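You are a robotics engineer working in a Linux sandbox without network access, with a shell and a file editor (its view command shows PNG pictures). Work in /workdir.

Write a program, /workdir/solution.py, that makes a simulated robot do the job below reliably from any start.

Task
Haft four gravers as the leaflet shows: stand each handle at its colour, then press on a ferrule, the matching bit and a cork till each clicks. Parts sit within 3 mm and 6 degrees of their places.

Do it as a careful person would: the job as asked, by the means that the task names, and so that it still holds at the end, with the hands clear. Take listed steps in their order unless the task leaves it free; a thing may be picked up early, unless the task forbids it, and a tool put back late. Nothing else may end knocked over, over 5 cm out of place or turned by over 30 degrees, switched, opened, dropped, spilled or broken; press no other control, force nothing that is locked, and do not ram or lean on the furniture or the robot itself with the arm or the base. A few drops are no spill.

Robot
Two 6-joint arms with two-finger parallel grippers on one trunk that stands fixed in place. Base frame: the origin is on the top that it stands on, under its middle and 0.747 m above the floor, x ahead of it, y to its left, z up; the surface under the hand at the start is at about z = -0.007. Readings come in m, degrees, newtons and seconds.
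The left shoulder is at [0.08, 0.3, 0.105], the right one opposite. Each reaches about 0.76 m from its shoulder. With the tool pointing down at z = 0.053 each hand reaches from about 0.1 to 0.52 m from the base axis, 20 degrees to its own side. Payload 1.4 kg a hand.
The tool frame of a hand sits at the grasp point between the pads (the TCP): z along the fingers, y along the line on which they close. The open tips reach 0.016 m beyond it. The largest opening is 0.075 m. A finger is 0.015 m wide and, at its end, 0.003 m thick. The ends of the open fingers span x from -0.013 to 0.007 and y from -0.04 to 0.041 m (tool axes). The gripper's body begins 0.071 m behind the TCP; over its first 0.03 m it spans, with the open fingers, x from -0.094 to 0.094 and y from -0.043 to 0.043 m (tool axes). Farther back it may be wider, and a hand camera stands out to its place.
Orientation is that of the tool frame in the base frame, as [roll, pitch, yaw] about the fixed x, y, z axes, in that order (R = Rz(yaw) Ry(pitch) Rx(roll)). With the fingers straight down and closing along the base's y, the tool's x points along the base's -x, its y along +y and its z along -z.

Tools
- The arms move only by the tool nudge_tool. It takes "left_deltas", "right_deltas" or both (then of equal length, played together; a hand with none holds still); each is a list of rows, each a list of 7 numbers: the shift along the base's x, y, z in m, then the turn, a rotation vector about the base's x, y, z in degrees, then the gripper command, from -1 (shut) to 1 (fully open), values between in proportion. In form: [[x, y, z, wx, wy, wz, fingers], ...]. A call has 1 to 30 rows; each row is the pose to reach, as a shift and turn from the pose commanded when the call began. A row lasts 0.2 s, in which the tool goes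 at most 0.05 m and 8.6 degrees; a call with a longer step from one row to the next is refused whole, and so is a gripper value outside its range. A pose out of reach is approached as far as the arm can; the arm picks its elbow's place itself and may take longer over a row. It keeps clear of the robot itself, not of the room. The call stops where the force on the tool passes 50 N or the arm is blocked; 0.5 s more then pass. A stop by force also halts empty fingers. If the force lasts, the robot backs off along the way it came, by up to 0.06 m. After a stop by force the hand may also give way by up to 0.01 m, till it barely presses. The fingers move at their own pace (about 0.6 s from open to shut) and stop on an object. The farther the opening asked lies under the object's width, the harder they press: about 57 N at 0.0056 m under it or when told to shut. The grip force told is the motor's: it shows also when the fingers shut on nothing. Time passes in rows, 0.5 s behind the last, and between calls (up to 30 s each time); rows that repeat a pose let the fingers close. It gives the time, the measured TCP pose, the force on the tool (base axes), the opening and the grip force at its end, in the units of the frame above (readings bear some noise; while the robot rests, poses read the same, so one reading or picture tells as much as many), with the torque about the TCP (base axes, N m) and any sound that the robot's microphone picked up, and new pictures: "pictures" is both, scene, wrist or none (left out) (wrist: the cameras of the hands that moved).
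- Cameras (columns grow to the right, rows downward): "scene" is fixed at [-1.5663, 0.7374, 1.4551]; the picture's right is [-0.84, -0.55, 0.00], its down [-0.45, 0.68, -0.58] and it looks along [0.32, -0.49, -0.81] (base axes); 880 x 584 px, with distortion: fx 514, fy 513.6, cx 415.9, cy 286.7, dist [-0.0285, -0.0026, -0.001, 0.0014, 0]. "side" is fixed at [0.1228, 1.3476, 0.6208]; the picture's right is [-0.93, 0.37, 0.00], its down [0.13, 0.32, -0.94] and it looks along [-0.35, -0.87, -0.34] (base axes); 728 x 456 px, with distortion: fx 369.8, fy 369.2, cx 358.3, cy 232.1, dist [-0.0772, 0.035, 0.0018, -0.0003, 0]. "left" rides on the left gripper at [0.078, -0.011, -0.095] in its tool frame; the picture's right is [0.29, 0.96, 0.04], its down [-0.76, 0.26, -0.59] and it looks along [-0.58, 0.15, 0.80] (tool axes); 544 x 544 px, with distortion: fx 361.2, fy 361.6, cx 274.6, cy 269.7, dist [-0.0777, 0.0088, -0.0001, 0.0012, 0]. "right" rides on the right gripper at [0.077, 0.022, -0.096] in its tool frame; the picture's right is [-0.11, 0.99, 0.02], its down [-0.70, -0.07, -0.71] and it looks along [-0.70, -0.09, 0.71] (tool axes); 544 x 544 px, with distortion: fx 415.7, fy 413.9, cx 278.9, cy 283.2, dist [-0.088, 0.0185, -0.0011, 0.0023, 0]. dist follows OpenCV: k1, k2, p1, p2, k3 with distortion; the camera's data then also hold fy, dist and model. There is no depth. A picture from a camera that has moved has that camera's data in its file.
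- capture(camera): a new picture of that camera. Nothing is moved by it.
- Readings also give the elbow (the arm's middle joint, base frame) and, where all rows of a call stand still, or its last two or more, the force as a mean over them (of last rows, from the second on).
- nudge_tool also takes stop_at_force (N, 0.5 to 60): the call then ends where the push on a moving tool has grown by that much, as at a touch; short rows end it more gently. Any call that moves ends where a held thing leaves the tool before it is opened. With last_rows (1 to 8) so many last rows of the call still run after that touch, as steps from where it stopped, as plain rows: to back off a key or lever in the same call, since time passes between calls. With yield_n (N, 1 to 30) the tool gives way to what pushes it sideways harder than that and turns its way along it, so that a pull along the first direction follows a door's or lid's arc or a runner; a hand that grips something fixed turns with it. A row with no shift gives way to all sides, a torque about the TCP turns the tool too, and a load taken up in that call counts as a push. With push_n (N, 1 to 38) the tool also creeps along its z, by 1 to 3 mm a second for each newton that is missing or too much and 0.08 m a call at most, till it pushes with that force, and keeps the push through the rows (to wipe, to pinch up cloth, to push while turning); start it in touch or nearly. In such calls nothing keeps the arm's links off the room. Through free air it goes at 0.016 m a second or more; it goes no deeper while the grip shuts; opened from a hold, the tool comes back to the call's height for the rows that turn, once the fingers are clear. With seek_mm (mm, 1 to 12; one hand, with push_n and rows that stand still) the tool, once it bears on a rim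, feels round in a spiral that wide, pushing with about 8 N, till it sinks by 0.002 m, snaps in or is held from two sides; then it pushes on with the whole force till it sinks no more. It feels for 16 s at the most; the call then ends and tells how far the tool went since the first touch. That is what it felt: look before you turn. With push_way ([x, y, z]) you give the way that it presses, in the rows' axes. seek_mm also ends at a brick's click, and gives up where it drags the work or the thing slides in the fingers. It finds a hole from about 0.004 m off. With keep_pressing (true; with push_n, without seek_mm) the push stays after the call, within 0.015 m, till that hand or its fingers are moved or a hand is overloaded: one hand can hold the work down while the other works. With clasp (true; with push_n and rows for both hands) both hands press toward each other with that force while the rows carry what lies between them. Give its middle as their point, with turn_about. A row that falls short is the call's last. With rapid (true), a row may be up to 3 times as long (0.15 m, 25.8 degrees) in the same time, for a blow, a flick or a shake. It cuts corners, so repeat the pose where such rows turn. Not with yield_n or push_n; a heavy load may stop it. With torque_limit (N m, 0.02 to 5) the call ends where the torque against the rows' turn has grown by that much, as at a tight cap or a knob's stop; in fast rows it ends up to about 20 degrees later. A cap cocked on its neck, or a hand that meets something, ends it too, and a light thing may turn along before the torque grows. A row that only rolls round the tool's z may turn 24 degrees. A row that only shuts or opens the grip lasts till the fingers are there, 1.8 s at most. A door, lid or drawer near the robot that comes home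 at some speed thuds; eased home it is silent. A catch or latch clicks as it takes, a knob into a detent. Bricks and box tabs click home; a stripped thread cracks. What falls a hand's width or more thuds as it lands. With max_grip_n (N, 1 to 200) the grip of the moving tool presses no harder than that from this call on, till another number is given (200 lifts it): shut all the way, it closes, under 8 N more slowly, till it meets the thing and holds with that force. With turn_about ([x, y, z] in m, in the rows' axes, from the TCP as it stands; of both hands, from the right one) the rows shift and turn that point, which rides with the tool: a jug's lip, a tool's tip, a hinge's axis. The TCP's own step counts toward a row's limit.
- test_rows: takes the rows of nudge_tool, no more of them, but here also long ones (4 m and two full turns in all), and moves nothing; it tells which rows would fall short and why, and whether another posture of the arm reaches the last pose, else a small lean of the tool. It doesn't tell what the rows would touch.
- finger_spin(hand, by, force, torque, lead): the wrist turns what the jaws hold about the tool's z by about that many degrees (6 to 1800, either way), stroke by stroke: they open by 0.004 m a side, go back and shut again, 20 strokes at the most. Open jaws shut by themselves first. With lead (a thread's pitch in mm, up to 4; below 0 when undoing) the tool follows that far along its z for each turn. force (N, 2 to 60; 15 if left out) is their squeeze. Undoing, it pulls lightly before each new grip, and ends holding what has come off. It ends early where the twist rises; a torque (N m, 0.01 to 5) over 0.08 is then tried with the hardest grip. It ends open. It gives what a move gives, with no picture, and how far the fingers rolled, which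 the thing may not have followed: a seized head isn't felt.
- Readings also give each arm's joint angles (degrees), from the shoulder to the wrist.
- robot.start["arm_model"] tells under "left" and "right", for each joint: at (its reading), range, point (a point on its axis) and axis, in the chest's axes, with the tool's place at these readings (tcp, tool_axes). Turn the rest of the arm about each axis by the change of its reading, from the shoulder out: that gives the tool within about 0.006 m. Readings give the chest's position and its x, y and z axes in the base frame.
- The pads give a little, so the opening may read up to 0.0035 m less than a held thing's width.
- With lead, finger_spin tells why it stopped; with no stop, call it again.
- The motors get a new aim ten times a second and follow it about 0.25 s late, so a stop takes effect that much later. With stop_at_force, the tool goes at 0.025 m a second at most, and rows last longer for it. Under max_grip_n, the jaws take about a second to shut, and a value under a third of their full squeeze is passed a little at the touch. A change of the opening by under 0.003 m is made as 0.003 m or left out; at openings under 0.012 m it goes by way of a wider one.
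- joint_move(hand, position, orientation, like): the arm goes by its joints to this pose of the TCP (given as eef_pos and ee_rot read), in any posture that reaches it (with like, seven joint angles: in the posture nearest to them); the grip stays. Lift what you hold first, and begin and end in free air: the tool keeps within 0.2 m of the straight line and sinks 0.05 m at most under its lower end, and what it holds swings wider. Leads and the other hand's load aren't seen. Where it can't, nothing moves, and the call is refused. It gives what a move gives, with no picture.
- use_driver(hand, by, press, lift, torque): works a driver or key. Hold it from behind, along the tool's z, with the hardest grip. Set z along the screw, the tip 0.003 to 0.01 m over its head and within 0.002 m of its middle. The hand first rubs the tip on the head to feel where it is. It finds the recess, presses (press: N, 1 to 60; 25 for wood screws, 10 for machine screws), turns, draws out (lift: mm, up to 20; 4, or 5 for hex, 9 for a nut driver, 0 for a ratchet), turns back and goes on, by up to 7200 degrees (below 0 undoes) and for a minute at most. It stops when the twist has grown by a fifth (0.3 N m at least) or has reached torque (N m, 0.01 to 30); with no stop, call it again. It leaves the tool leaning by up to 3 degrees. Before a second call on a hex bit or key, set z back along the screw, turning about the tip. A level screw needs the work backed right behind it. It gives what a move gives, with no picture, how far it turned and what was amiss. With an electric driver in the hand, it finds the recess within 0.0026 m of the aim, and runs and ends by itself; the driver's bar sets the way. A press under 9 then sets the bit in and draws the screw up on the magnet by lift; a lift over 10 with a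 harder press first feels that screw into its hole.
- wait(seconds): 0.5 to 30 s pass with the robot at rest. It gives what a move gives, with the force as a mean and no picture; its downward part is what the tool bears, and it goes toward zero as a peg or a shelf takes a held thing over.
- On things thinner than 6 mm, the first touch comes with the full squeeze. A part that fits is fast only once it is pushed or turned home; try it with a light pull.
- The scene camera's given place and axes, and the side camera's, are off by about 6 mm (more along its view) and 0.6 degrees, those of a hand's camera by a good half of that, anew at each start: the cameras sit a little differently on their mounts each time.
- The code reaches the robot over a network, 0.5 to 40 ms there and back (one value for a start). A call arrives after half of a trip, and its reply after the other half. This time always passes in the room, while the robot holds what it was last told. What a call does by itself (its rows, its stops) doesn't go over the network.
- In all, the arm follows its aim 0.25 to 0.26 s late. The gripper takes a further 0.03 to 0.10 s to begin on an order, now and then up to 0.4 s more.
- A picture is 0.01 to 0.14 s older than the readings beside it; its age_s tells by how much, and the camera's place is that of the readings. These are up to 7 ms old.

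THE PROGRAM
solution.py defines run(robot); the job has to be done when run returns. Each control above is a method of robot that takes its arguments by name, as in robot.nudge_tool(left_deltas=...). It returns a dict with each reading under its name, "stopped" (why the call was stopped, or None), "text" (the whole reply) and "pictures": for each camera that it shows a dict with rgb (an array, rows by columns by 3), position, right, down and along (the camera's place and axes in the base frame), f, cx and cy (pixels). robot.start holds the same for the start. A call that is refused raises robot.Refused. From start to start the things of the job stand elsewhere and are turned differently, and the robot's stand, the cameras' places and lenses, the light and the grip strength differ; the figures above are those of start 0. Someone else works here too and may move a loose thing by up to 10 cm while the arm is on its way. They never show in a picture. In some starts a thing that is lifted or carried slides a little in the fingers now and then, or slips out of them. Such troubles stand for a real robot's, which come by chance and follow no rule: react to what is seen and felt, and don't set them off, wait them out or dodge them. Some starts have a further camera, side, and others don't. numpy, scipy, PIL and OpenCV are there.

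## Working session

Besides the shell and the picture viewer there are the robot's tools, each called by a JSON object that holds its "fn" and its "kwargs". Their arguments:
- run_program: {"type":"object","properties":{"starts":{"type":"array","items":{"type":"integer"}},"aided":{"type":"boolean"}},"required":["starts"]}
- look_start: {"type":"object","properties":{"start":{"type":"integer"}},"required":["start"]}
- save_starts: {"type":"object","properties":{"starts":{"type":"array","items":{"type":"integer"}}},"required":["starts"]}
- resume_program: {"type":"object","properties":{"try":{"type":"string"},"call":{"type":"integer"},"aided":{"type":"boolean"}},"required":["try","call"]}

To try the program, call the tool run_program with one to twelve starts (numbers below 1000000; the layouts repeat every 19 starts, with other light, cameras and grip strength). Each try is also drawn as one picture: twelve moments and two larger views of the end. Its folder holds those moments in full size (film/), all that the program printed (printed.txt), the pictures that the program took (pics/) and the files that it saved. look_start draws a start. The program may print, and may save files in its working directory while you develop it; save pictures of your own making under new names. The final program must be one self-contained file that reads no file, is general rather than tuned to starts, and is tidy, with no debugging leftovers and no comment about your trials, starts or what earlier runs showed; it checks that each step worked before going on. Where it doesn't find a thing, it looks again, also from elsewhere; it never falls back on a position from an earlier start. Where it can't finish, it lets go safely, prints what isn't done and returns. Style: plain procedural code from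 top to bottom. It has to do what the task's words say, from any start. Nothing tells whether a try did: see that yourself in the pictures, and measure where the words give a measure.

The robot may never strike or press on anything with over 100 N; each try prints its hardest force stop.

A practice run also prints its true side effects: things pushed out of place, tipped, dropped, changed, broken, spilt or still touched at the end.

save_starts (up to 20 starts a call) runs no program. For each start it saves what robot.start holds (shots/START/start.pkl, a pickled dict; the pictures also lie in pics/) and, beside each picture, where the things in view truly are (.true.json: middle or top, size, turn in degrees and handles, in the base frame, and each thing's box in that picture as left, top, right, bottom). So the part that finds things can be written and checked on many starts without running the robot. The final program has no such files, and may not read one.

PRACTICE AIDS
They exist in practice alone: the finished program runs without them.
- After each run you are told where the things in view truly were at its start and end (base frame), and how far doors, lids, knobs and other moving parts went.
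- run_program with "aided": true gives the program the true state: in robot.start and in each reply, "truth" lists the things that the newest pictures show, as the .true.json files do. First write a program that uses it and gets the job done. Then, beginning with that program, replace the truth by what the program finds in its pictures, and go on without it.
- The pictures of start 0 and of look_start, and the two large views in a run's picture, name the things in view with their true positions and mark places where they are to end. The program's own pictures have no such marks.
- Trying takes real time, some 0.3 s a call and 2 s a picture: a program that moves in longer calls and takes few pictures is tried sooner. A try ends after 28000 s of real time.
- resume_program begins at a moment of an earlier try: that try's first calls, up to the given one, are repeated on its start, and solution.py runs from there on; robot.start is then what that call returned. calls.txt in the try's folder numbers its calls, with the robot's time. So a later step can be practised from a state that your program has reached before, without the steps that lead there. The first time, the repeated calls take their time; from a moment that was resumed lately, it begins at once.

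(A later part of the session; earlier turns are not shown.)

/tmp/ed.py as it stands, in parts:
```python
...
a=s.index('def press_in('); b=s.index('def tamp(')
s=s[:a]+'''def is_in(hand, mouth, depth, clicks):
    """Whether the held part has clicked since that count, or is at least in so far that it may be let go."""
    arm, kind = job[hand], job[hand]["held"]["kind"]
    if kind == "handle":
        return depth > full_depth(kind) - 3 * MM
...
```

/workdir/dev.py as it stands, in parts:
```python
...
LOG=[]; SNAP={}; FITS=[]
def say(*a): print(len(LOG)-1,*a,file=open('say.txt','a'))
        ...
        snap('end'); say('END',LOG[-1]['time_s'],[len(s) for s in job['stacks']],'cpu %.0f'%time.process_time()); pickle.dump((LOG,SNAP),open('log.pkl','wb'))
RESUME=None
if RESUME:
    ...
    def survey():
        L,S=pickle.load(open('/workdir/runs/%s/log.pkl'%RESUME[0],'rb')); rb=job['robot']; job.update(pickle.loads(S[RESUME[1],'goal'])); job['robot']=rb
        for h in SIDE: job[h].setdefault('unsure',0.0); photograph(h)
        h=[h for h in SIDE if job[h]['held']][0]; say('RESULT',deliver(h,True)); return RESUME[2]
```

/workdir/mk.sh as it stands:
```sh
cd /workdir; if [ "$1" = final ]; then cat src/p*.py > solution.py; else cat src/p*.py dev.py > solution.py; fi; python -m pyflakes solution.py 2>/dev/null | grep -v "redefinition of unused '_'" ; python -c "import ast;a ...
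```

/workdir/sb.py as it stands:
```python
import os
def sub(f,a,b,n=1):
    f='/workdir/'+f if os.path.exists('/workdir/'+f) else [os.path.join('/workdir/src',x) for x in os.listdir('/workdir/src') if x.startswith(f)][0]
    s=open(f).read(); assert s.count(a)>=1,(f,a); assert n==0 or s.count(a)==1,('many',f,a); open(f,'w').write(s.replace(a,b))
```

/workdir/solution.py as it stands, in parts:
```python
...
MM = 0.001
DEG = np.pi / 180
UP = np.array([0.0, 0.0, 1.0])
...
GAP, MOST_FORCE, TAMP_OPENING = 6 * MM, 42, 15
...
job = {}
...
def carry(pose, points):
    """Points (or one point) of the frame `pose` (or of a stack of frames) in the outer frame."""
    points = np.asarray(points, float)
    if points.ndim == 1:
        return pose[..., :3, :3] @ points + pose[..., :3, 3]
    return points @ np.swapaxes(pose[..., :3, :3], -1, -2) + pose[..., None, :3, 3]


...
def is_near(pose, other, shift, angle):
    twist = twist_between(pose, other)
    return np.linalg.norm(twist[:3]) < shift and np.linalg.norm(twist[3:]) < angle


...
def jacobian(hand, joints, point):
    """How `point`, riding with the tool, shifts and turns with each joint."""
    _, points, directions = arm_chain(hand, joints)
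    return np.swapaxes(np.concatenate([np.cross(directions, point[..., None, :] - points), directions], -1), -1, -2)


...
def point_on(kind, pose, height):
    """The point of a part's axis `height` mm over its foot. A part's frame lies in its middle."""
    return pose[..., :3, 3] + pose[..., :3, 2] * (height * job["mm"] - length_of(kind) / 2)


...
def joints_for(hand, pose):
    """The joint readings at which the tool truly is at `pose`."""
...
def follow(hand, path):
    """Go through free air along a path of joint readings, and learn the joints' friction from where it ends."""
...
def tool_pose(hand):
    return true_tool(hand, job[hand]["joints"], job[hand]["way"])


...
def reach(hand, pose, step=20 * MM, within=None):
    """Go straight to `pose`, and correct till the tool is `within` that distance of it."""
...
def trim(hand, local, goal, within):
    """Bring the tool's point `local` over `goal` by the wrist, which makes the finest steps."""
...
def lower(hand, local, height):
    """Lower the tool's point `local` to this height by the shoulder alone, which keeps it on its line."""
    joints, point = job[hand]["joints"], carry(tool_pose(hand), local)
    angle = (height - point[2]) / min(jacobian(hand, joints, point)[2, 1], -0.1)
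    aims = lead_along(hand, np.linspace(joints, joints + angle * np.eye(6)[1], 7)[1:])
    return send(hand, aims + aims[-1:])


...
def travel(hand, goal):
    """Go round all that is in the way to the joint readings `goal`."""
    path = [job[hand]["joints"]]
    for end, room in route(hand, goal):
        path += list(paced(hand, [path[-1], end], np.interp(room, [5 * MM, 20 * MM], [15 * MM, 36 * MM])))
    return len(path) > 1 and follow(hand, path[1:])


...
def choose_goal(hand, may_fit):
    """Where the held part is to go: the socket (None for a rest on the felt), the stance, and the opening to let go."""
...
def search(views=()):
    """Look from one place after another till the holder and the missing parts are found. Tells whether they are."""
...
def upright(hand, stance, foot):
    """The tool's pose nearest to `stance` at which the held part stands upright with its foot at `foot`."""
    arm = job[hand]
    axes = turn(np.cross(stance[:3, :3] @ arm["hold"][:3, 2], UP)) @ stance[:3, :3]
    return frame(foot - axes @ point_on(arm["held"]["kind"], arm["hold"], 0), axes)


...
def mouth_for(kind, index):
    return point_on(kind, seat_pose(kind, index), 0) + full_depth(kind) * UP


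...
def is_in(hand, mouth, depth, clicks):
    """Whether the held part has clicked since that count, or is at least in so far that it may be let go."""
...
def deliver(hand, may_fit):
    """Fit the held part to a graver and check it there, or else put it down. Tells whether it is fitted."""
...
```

```bash
cd /workdir && cat > q4.py <<'E'
import re,glob,sys,numpy as np
Z={}
for d in sorted(sum([glob.glob('runs/%s_*'%a) for a in sys.argv[1:]],[])):
    kind='cork'
    for l in open(d+'/say.txt'):
        m=re.search(r' PICK (?:\w+ )?(handle|ferrule|bit|cork)',l)
        if m: kind=m[1]
        m=re.search(r'trim:\((\S+) (\S+) (\S+)\|.*low:\((\S+) (\S+) (\S+)\|',l)
        if m: Z.setdefault(kind,[]).append([float(x) for x in m.groups()]+[' HOME ' in l])
for k,v in Z.items():
    v=np.array(v); e=np.hypot(v[:,3],v[:,4]); print(k,len(v),'home %.2f'%v[:,6].mean(),'trim z',np.percentile(v[:,2],[5,50,90,97,100]),'low err',np.percentile(e,[50,75,90,97]).round(1),'z>10:',(v[:,2]>10).sum(),v[v[:,2]>10,6].sum())
E
python q4.py 015 016 022
cat > e9.py <<'E'
from sb import sub
sub('p5','''    """Bring the tool's point `local` over `goal` by the wrist, which makes the finest steps."""
    arm = job[hand]
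''','''    """Bring the tool's point `local` over `goal`, mainly by the wrist, which makes the finest steps."""
    arm, shares = job[hand], np.array([0.15, 1, 0, 1, 1, 0])
''')
sub('p5','''        slopes = jacobian(hand, arm["joints"], point)[:3] * [0, 1, 0, 1, 1, 0]
        turns = np.linalg.solve(slopes.T @ slopes + 0.015 ** 2 * np.eye(6), slopes.T @ (goal - point))
''','''        slopes = jacobian(hand, arm["joints"], point)[:3] * shares
        turns = np.linalg.solve(slopes.T @ slopes + 0.015 ** 2 * np.eye(6), slopes.T @ (goal - point))
''')
sub('p5','''        follow(hand, [arm["joints"] + turns])
''','''        follow(hand, [arm["joints"] + turns * shares])
''')
E
python e9.py; python - <<'E'
s=open('/workdir/dev.py').read()
s=s.replace("say('RESULT',deliver(h,True))","PROBE(h); say('RESULT',deliver(h,True))")
s+='''    def PROBE(h):
        g=choose_goal(h,True); a=job[h]; m=mouth_for('cork',g['index'])+.025*UP; travel(h,joints_for(h,upright(h,g['tool'],m+.02*UP))); rng=np.random.default_rng(1)
        for k in range(RESUME[3]):
            loc=point_on('cork',a['hold'],0); reach(h,upright(h,g['tool'],m+.02*UP),.01); reach(h,upright(h,g['tool'],m+GAP*UP),.01,.002); aim=m+rng.normal(0,[.001,.001,0]); n=len(LOG)
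            trim(h,loc,aim,.0003); z=(carry(tool_pose(h),loc)-aim)[2]*1000; lower(h,loc,aim[2]); say('PROBE',len(LOG)-n,'z %.1f'%z,(carry(tool_pose(h),loc)-aim)*1000,(tool_pose(h)@a['hold'])[:2,2]/DEG)
'''
open('/workdir/dev.py','w').write(s)
E
sh mk.sh && sed -i "s/^RESUME=None/RESUME=('022_start41',538,False,16)/" solution.py
```

```text
handle 148 home 0.97 trim z [ 3.4    5.7    7.6    8.159 12.5  ] low err [0.4 0.6 0.9 1.5] z>10: 2 2.0
ferrule 251 home 0.56 trim z [ 3.65  5.6   7.5   9.4  20.2 ] low err [0.4 0.7 0.9 1.2] z>10: 5 2.0
bit 187 home 0.75 trim z [ 3.8    5.7    7.44   7.984 11.5  ] low err [0.6 0.9 1.3 1.8] z>10: 1 1.0
cork 233 home 0.60 trim z [ 2.92   5.6    7.7    9.424 43.4  ] low err [0.7 1.1 1.9 2.7] z>10: 6 3.0
2055 solution.py
```

{"fn": "resume_program", "kwargs": {"try": "022_start41", "call": 538}}

```text
start 41: the program ran to its end; ended at 1092 s after 154 calls; force stops 0; side effects: none; picture: runs/027_start41/film.png
truly, at the start (base frame, m): red banded handle middle [0.273, 0.117, 0.04], turned -87.0 degrees; blue banded handle middle [0.168, 0.111, 0.04], turned -87.0 degrees; green banded handle middle [0.355, 0.079, 0.04], turned 19.0 degrees; yellow banded handle middle [0.22, 0.114, 0.04], turned -87.0 degrees; red banded bit middle [0.242, -0.266, 0.055], turned -32.0 degrees; cork guard middle [0.334, 0.009, 0.018], turned -87.0 degrees; blue banded bit middle [0.347, -0.26, 0.055], turned -87.0 degrees; cork guard middle [0.272, 0.068, 0.015], turned 79.0 degrees; green banded bit middle [0.295, -0.263, 0.055], turned -35.0 degrees; yellow banded bit middle [0.167, -0.268, 0.053], turned 159.0 degrees; cork guard middle [0.364, -0.066, 0.015], turned -179.0 degrees; graver parts board middle [0.257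, -0.074, 0.011], turned -87.0 degrees; iron hafting holder middle [0.257, -0.074, 0.019], turned -87.0 degrees; graver leaflet middle [0.532, -0.045, 0.128], turned -90.0 degrees; red bell box middle [0.363, 0.353, -0.225], turned -87.0 degrees; purple incense box middle [0.451, 0.308, -0.245], turned -87.0 degrees
truly, at the end (base frame, m): red banded handle middle [0.258, 0.004, 0.048], turned -101.0 degrees; blue banded handle middle [0.262, -0.047, 0.048], turned -73.0 degrees; green banded handle middle [0.265, -0.1, 0.048], turned 3.0 degrees; yellow banded handle middle [0.267, -0.152, 0.048], turned -99.0 degrees; brass ferrule middle [0.262, -0.047, 0.075], turned -172.0 degrees; red banded bit middle [0.258, 0.004, 0.11], turned 42.0 degrees; cork guard middle [0.267, -0.152, 0.15], turned -117.0 degrees; brass ferrule middle [0.267, -0.152, 0.075], turned -41.0 degrees; blue banded bit middle [0.261, -0.048, 0.11], turned -42.0 degrees; cork guard middle [0.272, 0.068, 0.015], turned 79.0 degrees; brass ferrule middle [0.258, 0.004, 0.075], turned -71.0 degrees; green banded bit middle [0.265, -0.1, 0.11], turned 9.0 degrees; cork guard middle [0.392, -0.126, 0.004], turned -3.0 degrees; yellow banded bit middle [0.267, -0.152, 0.11], turned -138.0 degrees; cork guard middle [0.261, -0.048, 0.15], turned 167.0 degrees; iron hafting holder middle [0.258, -0.074, 0.019], turned -87.0 degrees
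The parts board and the holder were not found.
Not home: cork, cork
```

```bash
cd /workdir && grep -E "PROBE|JAM|HOME|LOSE|stopped|END|RESULT" runs/027_start41/say.txt | cut -c1-230; sed -i "s/np.array(\[0.15, 1, 0, 1, 1, 0\])/np.array([0.0, 1, 0, 1, 1, 0])/" solution.py
```

```text
10 PROBE 4 z 5.3 [-0.2  0.5  1.2] [ 0.7 -1.7]
17 PROBE 5 z 4.1 [ 0.1  0.8 -0.9] [ 2.4 -0.9]
23 PROBE 4 z 3.0 [-0.1  0.7 -0. ] [ 0.9 -1.5]
33 PROBE 8 z 6.5 [-0.4 -0.9 -0.3] [-0.3 -1.8]
44 PROBE 9 z 5.6 [0.3 0.4 0.6] [ 1.5 -0. ]
50 PROBE 4 z 6.7 [-0.3  0.1  1. ] [ 0.4 -1.3]
59 PROBE 7 z 3.5 [0.2 0.3 1.2] [ 1.4 -0.8]
65 PROBE 4 z 4.4 [-0.2 -0.2  0.7] [ 0.4 -1.4]
76 PROBE 9 z 3.6 [0.3 0.5 0.6] [3.6 1.6]
83 PROBE 5 z 4.5 [ 0.2 -0.5 -1.8] [ 1.1 -1.4]
94 PROBE 9 z 10.7 [-0.3  1.2  1.3] [-1.3 -2.8]
107 PROBE 9 z 11.6 [-0.7 -0.6  0.1] [-1.1 -2.4]
116 PROBE 7 z 4.5 [-0.1  0.6  0.6] [1.9 0.7]
121 PROBE 3 z 6.6 [-0.  -0.4 -0.1] [ 0.4 -1.6]
131 PROBE 8 z 4.9 [-0.1  0.2 -0. ] [ 0.5 -1. ]
136 PROBE 3 z 5.6 [-0.1  0.3 -2.1] [ 0.4 -2.2]
151  HOME tilt [-0.  -0.5] trim:(-0.4 1.0 5.7|1) low:(-0.0 -0.6 -4.9|-1) 1:(-0.2 -1.2 -12.2|0) 1:(-0.2 -0.7 -15.6|2) 2:(0.1 -0.8 -16.2|4) 3:(0.7 -0.7 -16.8|5) 6:(0.9 0.9 -18.4|8) 10*:(0.6 0.9 -19.4|9) 4:(0.6 0.1 -18.4|4) 1:(0.5 -0
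154 RESULT True
154 END 1092.5 [3, 4, 3, 4] cpu 3
```

{"fn": "resume_program", "kwargs": {"try": "022_start41", "call": 538}}

```text
start 41: the program ran to its end; ended at 1089 s after 148 calls; force stops 0; side effects: none; picture: runs/028_start41/film.png
truly, at the start (base frame, m): red banded handle middle [0.273, 0.117, 0.04], turned -87.0 degrees; blue banded handle middle [0.168, 0.111, 0.04], turned -87.0 degrees; green banded handle middle [0.355, 0.079, 0.04], turned 19.0 degrees; yellow banded handle middle [0.22, 0.114, 0.04], turned -87.0 degrees; red banded bit middle [0.242, -0.266, 0.055], turned -32.0 degrees; cork guard middle [0.334, 0.009, 0.018], turned -87.0 degrees; blue banded bit middle [0.347, -0.26, 0.055], turned -87.0 degrees; cork guard middle [0.272, 0.068, 0.015], turned 79.0 degrees; green banded bit middle [0.295, -0.263, 0.055], turned -35.0 degrees; yellow banded bit middle [0.167, -0.268, 0.053], turned 159.0 degrees; cork guard middle [0.364, -0.066, 0.015], turned -179.0 degrees; graver parts board middle [0.257, -0.074, 0.011], turned -87.0 degrees; iron hafting holder middle [0.257, -0.074, 0.019], turned -87.0 degrees; graver leaflet middle [0.532, -0.045, 0.128], turned -90.0 degrees; red bell box middle [0.363, 0.353, -0.225], turned -87.0 degrees; purple incense box middle [0.451, 0.308, -0.245], turned -87.0 degrees
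truly, at the end (base frame, m): red banded handle middle [0.258, 0.004, 0.048], turned -101.0 degrees; blue banded handle middle [0.262, -0.047, 0.048], turned -73.0 degrees; green banded handle middle [0.265, -0.1, 0.048], turned 3.0 degrees; yellow banded handle middle [0.267, -0.152, 0.048], turned -99.0 degrees; brass ferrule middle [0.262, -0.047, 0.075], turned -172.0 degrees; red banded bit middle [0.258, 0.004, 0.11], turned 43.0 degrees; cork guard middle [0.267, -0.152, 0.15], turned -117.0 degrees; brass ferrule middle [0.267, -0.152, 0.075], turned -41.0 degrees; blue banded bit middle [0.261, -0.048, 0.11], turned -42.0 degrees; cork guard middle [0.272, 0.068, 0.015], turned 79.0 degrees; brass ferrule middle [0.258, 0.004, 0.075], turned -71.0 degrees; green banded bit middle [0.265, -0.1, 0.11], turned 9.0 degrees; cork guard middle [0.392, -0.126, 0.004], turned -3.0 degrees; yellow banded bit middle [0.267, -0.152, 0.11], turned -138.0 degrees; cork guard middle [0.261, -0.048, 0.15], turned 167.0 degrees; iron hafting holder middle [0.258, -0.074, 0.019], turned -87.0 degrees
The parts board and the holder were not found.
Not home: cork, cork
```

```bash
cd /workdir && grep -E "PROBE|JAM|HOME|LOSE|stopped|END|RESULT" runs/028_start41/say.txt | cut -c1-230
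```

```text
14 PROBE 8 z 4.0 [ 0.2 -0.4 -1.2] [ 1.8 -1.1]
22 PROBE 6 z 3.5 [ 0.1  0.4 -0.5] [ 2.3 -0.1]
31 PROBE 5 z 4.7 [0.1 0.3 0.6] [ 0.2 -1.2]
41 PROBE 8 z 6.8 [ 0.2 -0.8  0.4] [ 0.1 -1.4]
49 PROBE 5 z 3.0 [ 0.3 -0.1  0.8] [1.4 0.3]
55 PROBE 4 z 7.6 [0.1 0.  2.3] [-0.6 -1.5]
61 PROBE 3 z 3.7 [-0.1  0.4  1.6] [ 0.9 -0. ]
65 PROBE 2 z 5.6 [ 0.2 -0.2  1. ] [ 0.2 -1.4]
70 PROBE 3 z 5.2 [0.1 0.7 1.6] [2.5 0.8]
77 PROBE 5 z 7.1 [0.  0.1 2.2] [-0.2 -1.6]
88 PROBE 9 z 59.5 [-4.5  6.2 -0.1] [-14.9 -21.1]
101 PROBE 9 z 25.7 [-1.9  2.   1.7] [-6.1 -7. ]
107 PROBE 3 z 6.2 [0.4 1.2 3.2] [1.4 0.5]
114 PROBE 5 z 4.9 [0.1 0.5 1.6] [ 0.6 -0.5]
121 PROBE 4 z 5.6 [0.2 0.3 4.8] [0.1 0.4]
126 PROBE 3 z 7.1 [0.  0.2 2.4] [ 0.2 -1.1]
145  HOME tilt [-0.  -0.1] trim:(-0.0 0.8 7.1|0) low:(0.3 -1.1 -0.4|1) 1:(0.1 -1.1 -6.3|1) 1:(-0.1 -0.4 -12.5|1) 2:(-0.2 -0.2 -16.0|2) 3:(-0.0 -0.2 -16.3|5) 6:(0.4 1.5 -18.0|8) 10*:(0.4 0.9 -19.1|10) 4:(0.5 0.2 -18.0|4) 1:(0.6 -0.
148 RESULT True
148 END 1089.2 [3, 4, 3, 4] cpu 3
```

```bash
cd /workdir && cat > e9.py <<'E'
from sb import sub
sub('p5','''    arm, shares = job[hand], np.array([0.15, 1, 0, 1, 1, 0])
''','''    arm, start, shares = job[hand], tool_pose(hand), np.array([0.15, 1, 0, 1, 1, 0])
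''')
sub('p5','''        if not turns.any():
''','''        if not turns.any() or not is_near(tool_pose(hand), start, 15 * MM, 4 * DEG):
''')
sub('p7','''def is_in(hand, mouth, depth, clicks):
    """Whether the held part has clicked since that count, or is at least in so far that it may be let go."""
''','''def is_in(hand, mouth, depth, clicks, attempt):
    """Whether the held part has clicked since that count, or is at least in so far that it may be let go.

    A cork comes off again easily, so it is rather pressed on anew.
    """
''')
sub('p7','''    if job["clicks"] > clicks or depth < 5 * MM:
''','''    if job["clicks"] > clicks or depth < 5 * MM or (kind == "cork" and attempt < 2):
''')
sub('p7','''is_in(hand, mouth, depth, clicks):
                return True''','''is_in(hand, mouth, depth, clicks, attempt):
                return True''')
E
python e9.py; sh mk.sh; grep -n "^RESUME" solution.py; diff -r bak/src_h src
```

```text
2058 solution.py
2047:RESUME=None
diff -r bak/src_h/p5_motion.py src/p5_motion.py
16c16
<         job[hand] = dict(joints=joints, aim=joints, way=np.zeros(6), bias=np.zeros(6), lag=JOINT_LAG.copy(),
---
>         job[hand] = dict(joints=joints, aim=joints, way=np.zeros(6), bias=np.zeros(6), lag=JOINT_LAG.copy(), unsure=0.0,
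46c46
<             arm.update(aim=joints, bias=np.zeros(6))
---
>             arm.update(aim=joints, unsure=1.0)
68a69,76
> def reckon_aim(hand, moved):
>     """A stop sets the aim to a pose that is not told. The next moves through free air show what it is."""
>     arm = job[hand]
>     lead = arm["aim"] - arm["joints"] - arm["bias"]
>     likely = np.where(moved, arm["lag"] * arm["way"], np.clip(lead, -arm["lag"], arm["lag"]))
>     arm.update(aim=arm["aim"] - arm["unsure"] * (lead - likely), unsure=0.7 * arm["unsure"])
> 
> 
76,79c84,87
<     asked, moved = np.abs(path - before).max(0) > JOINT_STEP, arm["joints"] - before
<     way = np.sign(np.where(asked, aims[-1] - path[-1] - arm["bias"], moved))
<     short = (arm["aim"] - arm["joints"] - arm["bias"]) * way - arm["lag"]
<     short = np.clip(short, -JOINT_LAG, JOINT_LAG) * (np.abs(moved) > 0.2 * DEG)
---
>     asked, moved = np.abs(path - before).max(0) > JOINT_STEP, np.abs(arm["joints"] - before) > 0.2 * DEG
>     reckon_aim(hand, moved)
>     way = np.sign(np.where(asked, aims[-1] - path[-1] - arm["bias"], arm["joints"] - before))
>     short = np.clip((arm["aim"] - arm["joints"] - arm["bias"]) * way - arm["lag"], -JOINT_LAG, JOINT_LAG) * moved
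125,126c133,134
<     """Bring the tool's point `local` over `goal` by the wrist, which makes the finest steps."""
<     arm = job[hand]
---
>     """Bring the tool's point `local` over `goal`, mainly by the wrist, which makes the finest steps."""
>     arm, start, shares = job[hand], tool_pose(hand), np.array([0.15, 1, 0, 1, 1, 0])
129c137
<         slopes = jacobian(hand, arm["joints"], point)[:3] * [0, 1, 0, 1, 1, 0]
---
>         slopes = jacobian(hand, arm["joints"], point)[:3] * shares
133c141
<         if not turns.any():
---
>         if not turns.any() or not is_near(tool_pose(hand), start, 15 * MM, 4 * DEG):
137c145
<         follow(hand, [arm["joints"] + turns])
---
>         follow(hand, [arm["joints"] + turns * shares])
148,150c156,158
< def push(hand, point, force, shift=np.zeros(3)):
<     """Press straight down with `force` at `point`, as it would be after this shift."""
<     arm = job[hand]
---
> def push(hand, point, force, shift, righting):
>     """Press straight down with `force` at `point`, as it would be after this shift and turn."""
>     arm, onward = job[hand], shift - 3 * MM * UP * (force > 0)
152,154c160,162
<     per_metre = np.linalg.inv(slopes)[:, :3]
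<     aim = (arm["joints"] + arm["bias"] + per_metre @ shift - force * slopes[2] / JOINT_STIFFNESS
<            + arm["lag"] * np.tanh(2 * per_metre @ unit(shift - 3 * MM * UP * (force > 0))))
---
>     ways = np.tanh(2 * np.linalg.solve(slopes, np.r_[onward, righting]) / (np.linalg.norm(onward) + 1e-9))
>     aim = (arm["joints"] + arm["bias"] + np.linalg.solve(slopes, np.r_[shift, righting]) + arm["lag"] * ways
>            - force * slopes[2] / JOINT_STIFFNESS)
diff -r bak/src_h/p7_task.py src/p7_task.py
273a274,277
> def excess(vector, allowed):
>     return max(np.linalg.norm(vector) - allowed, 0) * unit(vector)
> 
> 
275c279
<     """Press the tool's point `local` on, and steer it back if it leans off the graver's line. Gives its depth."""
---
>     """Press the tool's point `local` on, and steer back if it strays or the held part tilts. Gives its depth."""
277,279c281,283
<     aside = (point - mouth) * [1, 1, 0]
<     back = 0.7 * max(np.linalg.norm(aside) - (0.8 + 0.15 * force) * MM, 0)
<     push(hand, point, force, -back * unit(aside) - sink * UP)
---
>     axis = (tool_pose(hand) @ job[hand]["hold"])[:3, 2] if job[hand]["held"] else UP
>     back = 0.7 * excess((mouth - point) * [1, 1, 0], (0.8 + 0.15 * force) * MM)
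>     push(hand, point, force, back - sink * UP, excess(np.cross(axis, UP), 2.5 * DEG) * (force > 1))
301,302c305,309
< def is_in(hand, mouth, depth, clicks):
<     """Whether the held part has clicked since that count, or is at least in so far that it may be let go."""
---
> def is_in(hand, mouth, depth, clicks, attempt):
>     """Whether the held part has clicked since that count, or is at least in so far that it may be let go.
> 
>     A cork comes off again easily, so it is rather pressed on anew.
>     """
306c313
<     if job["clicks"] > clicks or depth < 5 * MM:
---
>     if job["clicks"] > clicks or depth < 5 * MM or (kind == "cork" and attempt < 2):
333c340
<             if arm["held"] and is_in(hand, mouth, depth, clicks):
---
>             if arm["held"] and is_in(hand, mouth, depth, clicks, attempt):
```

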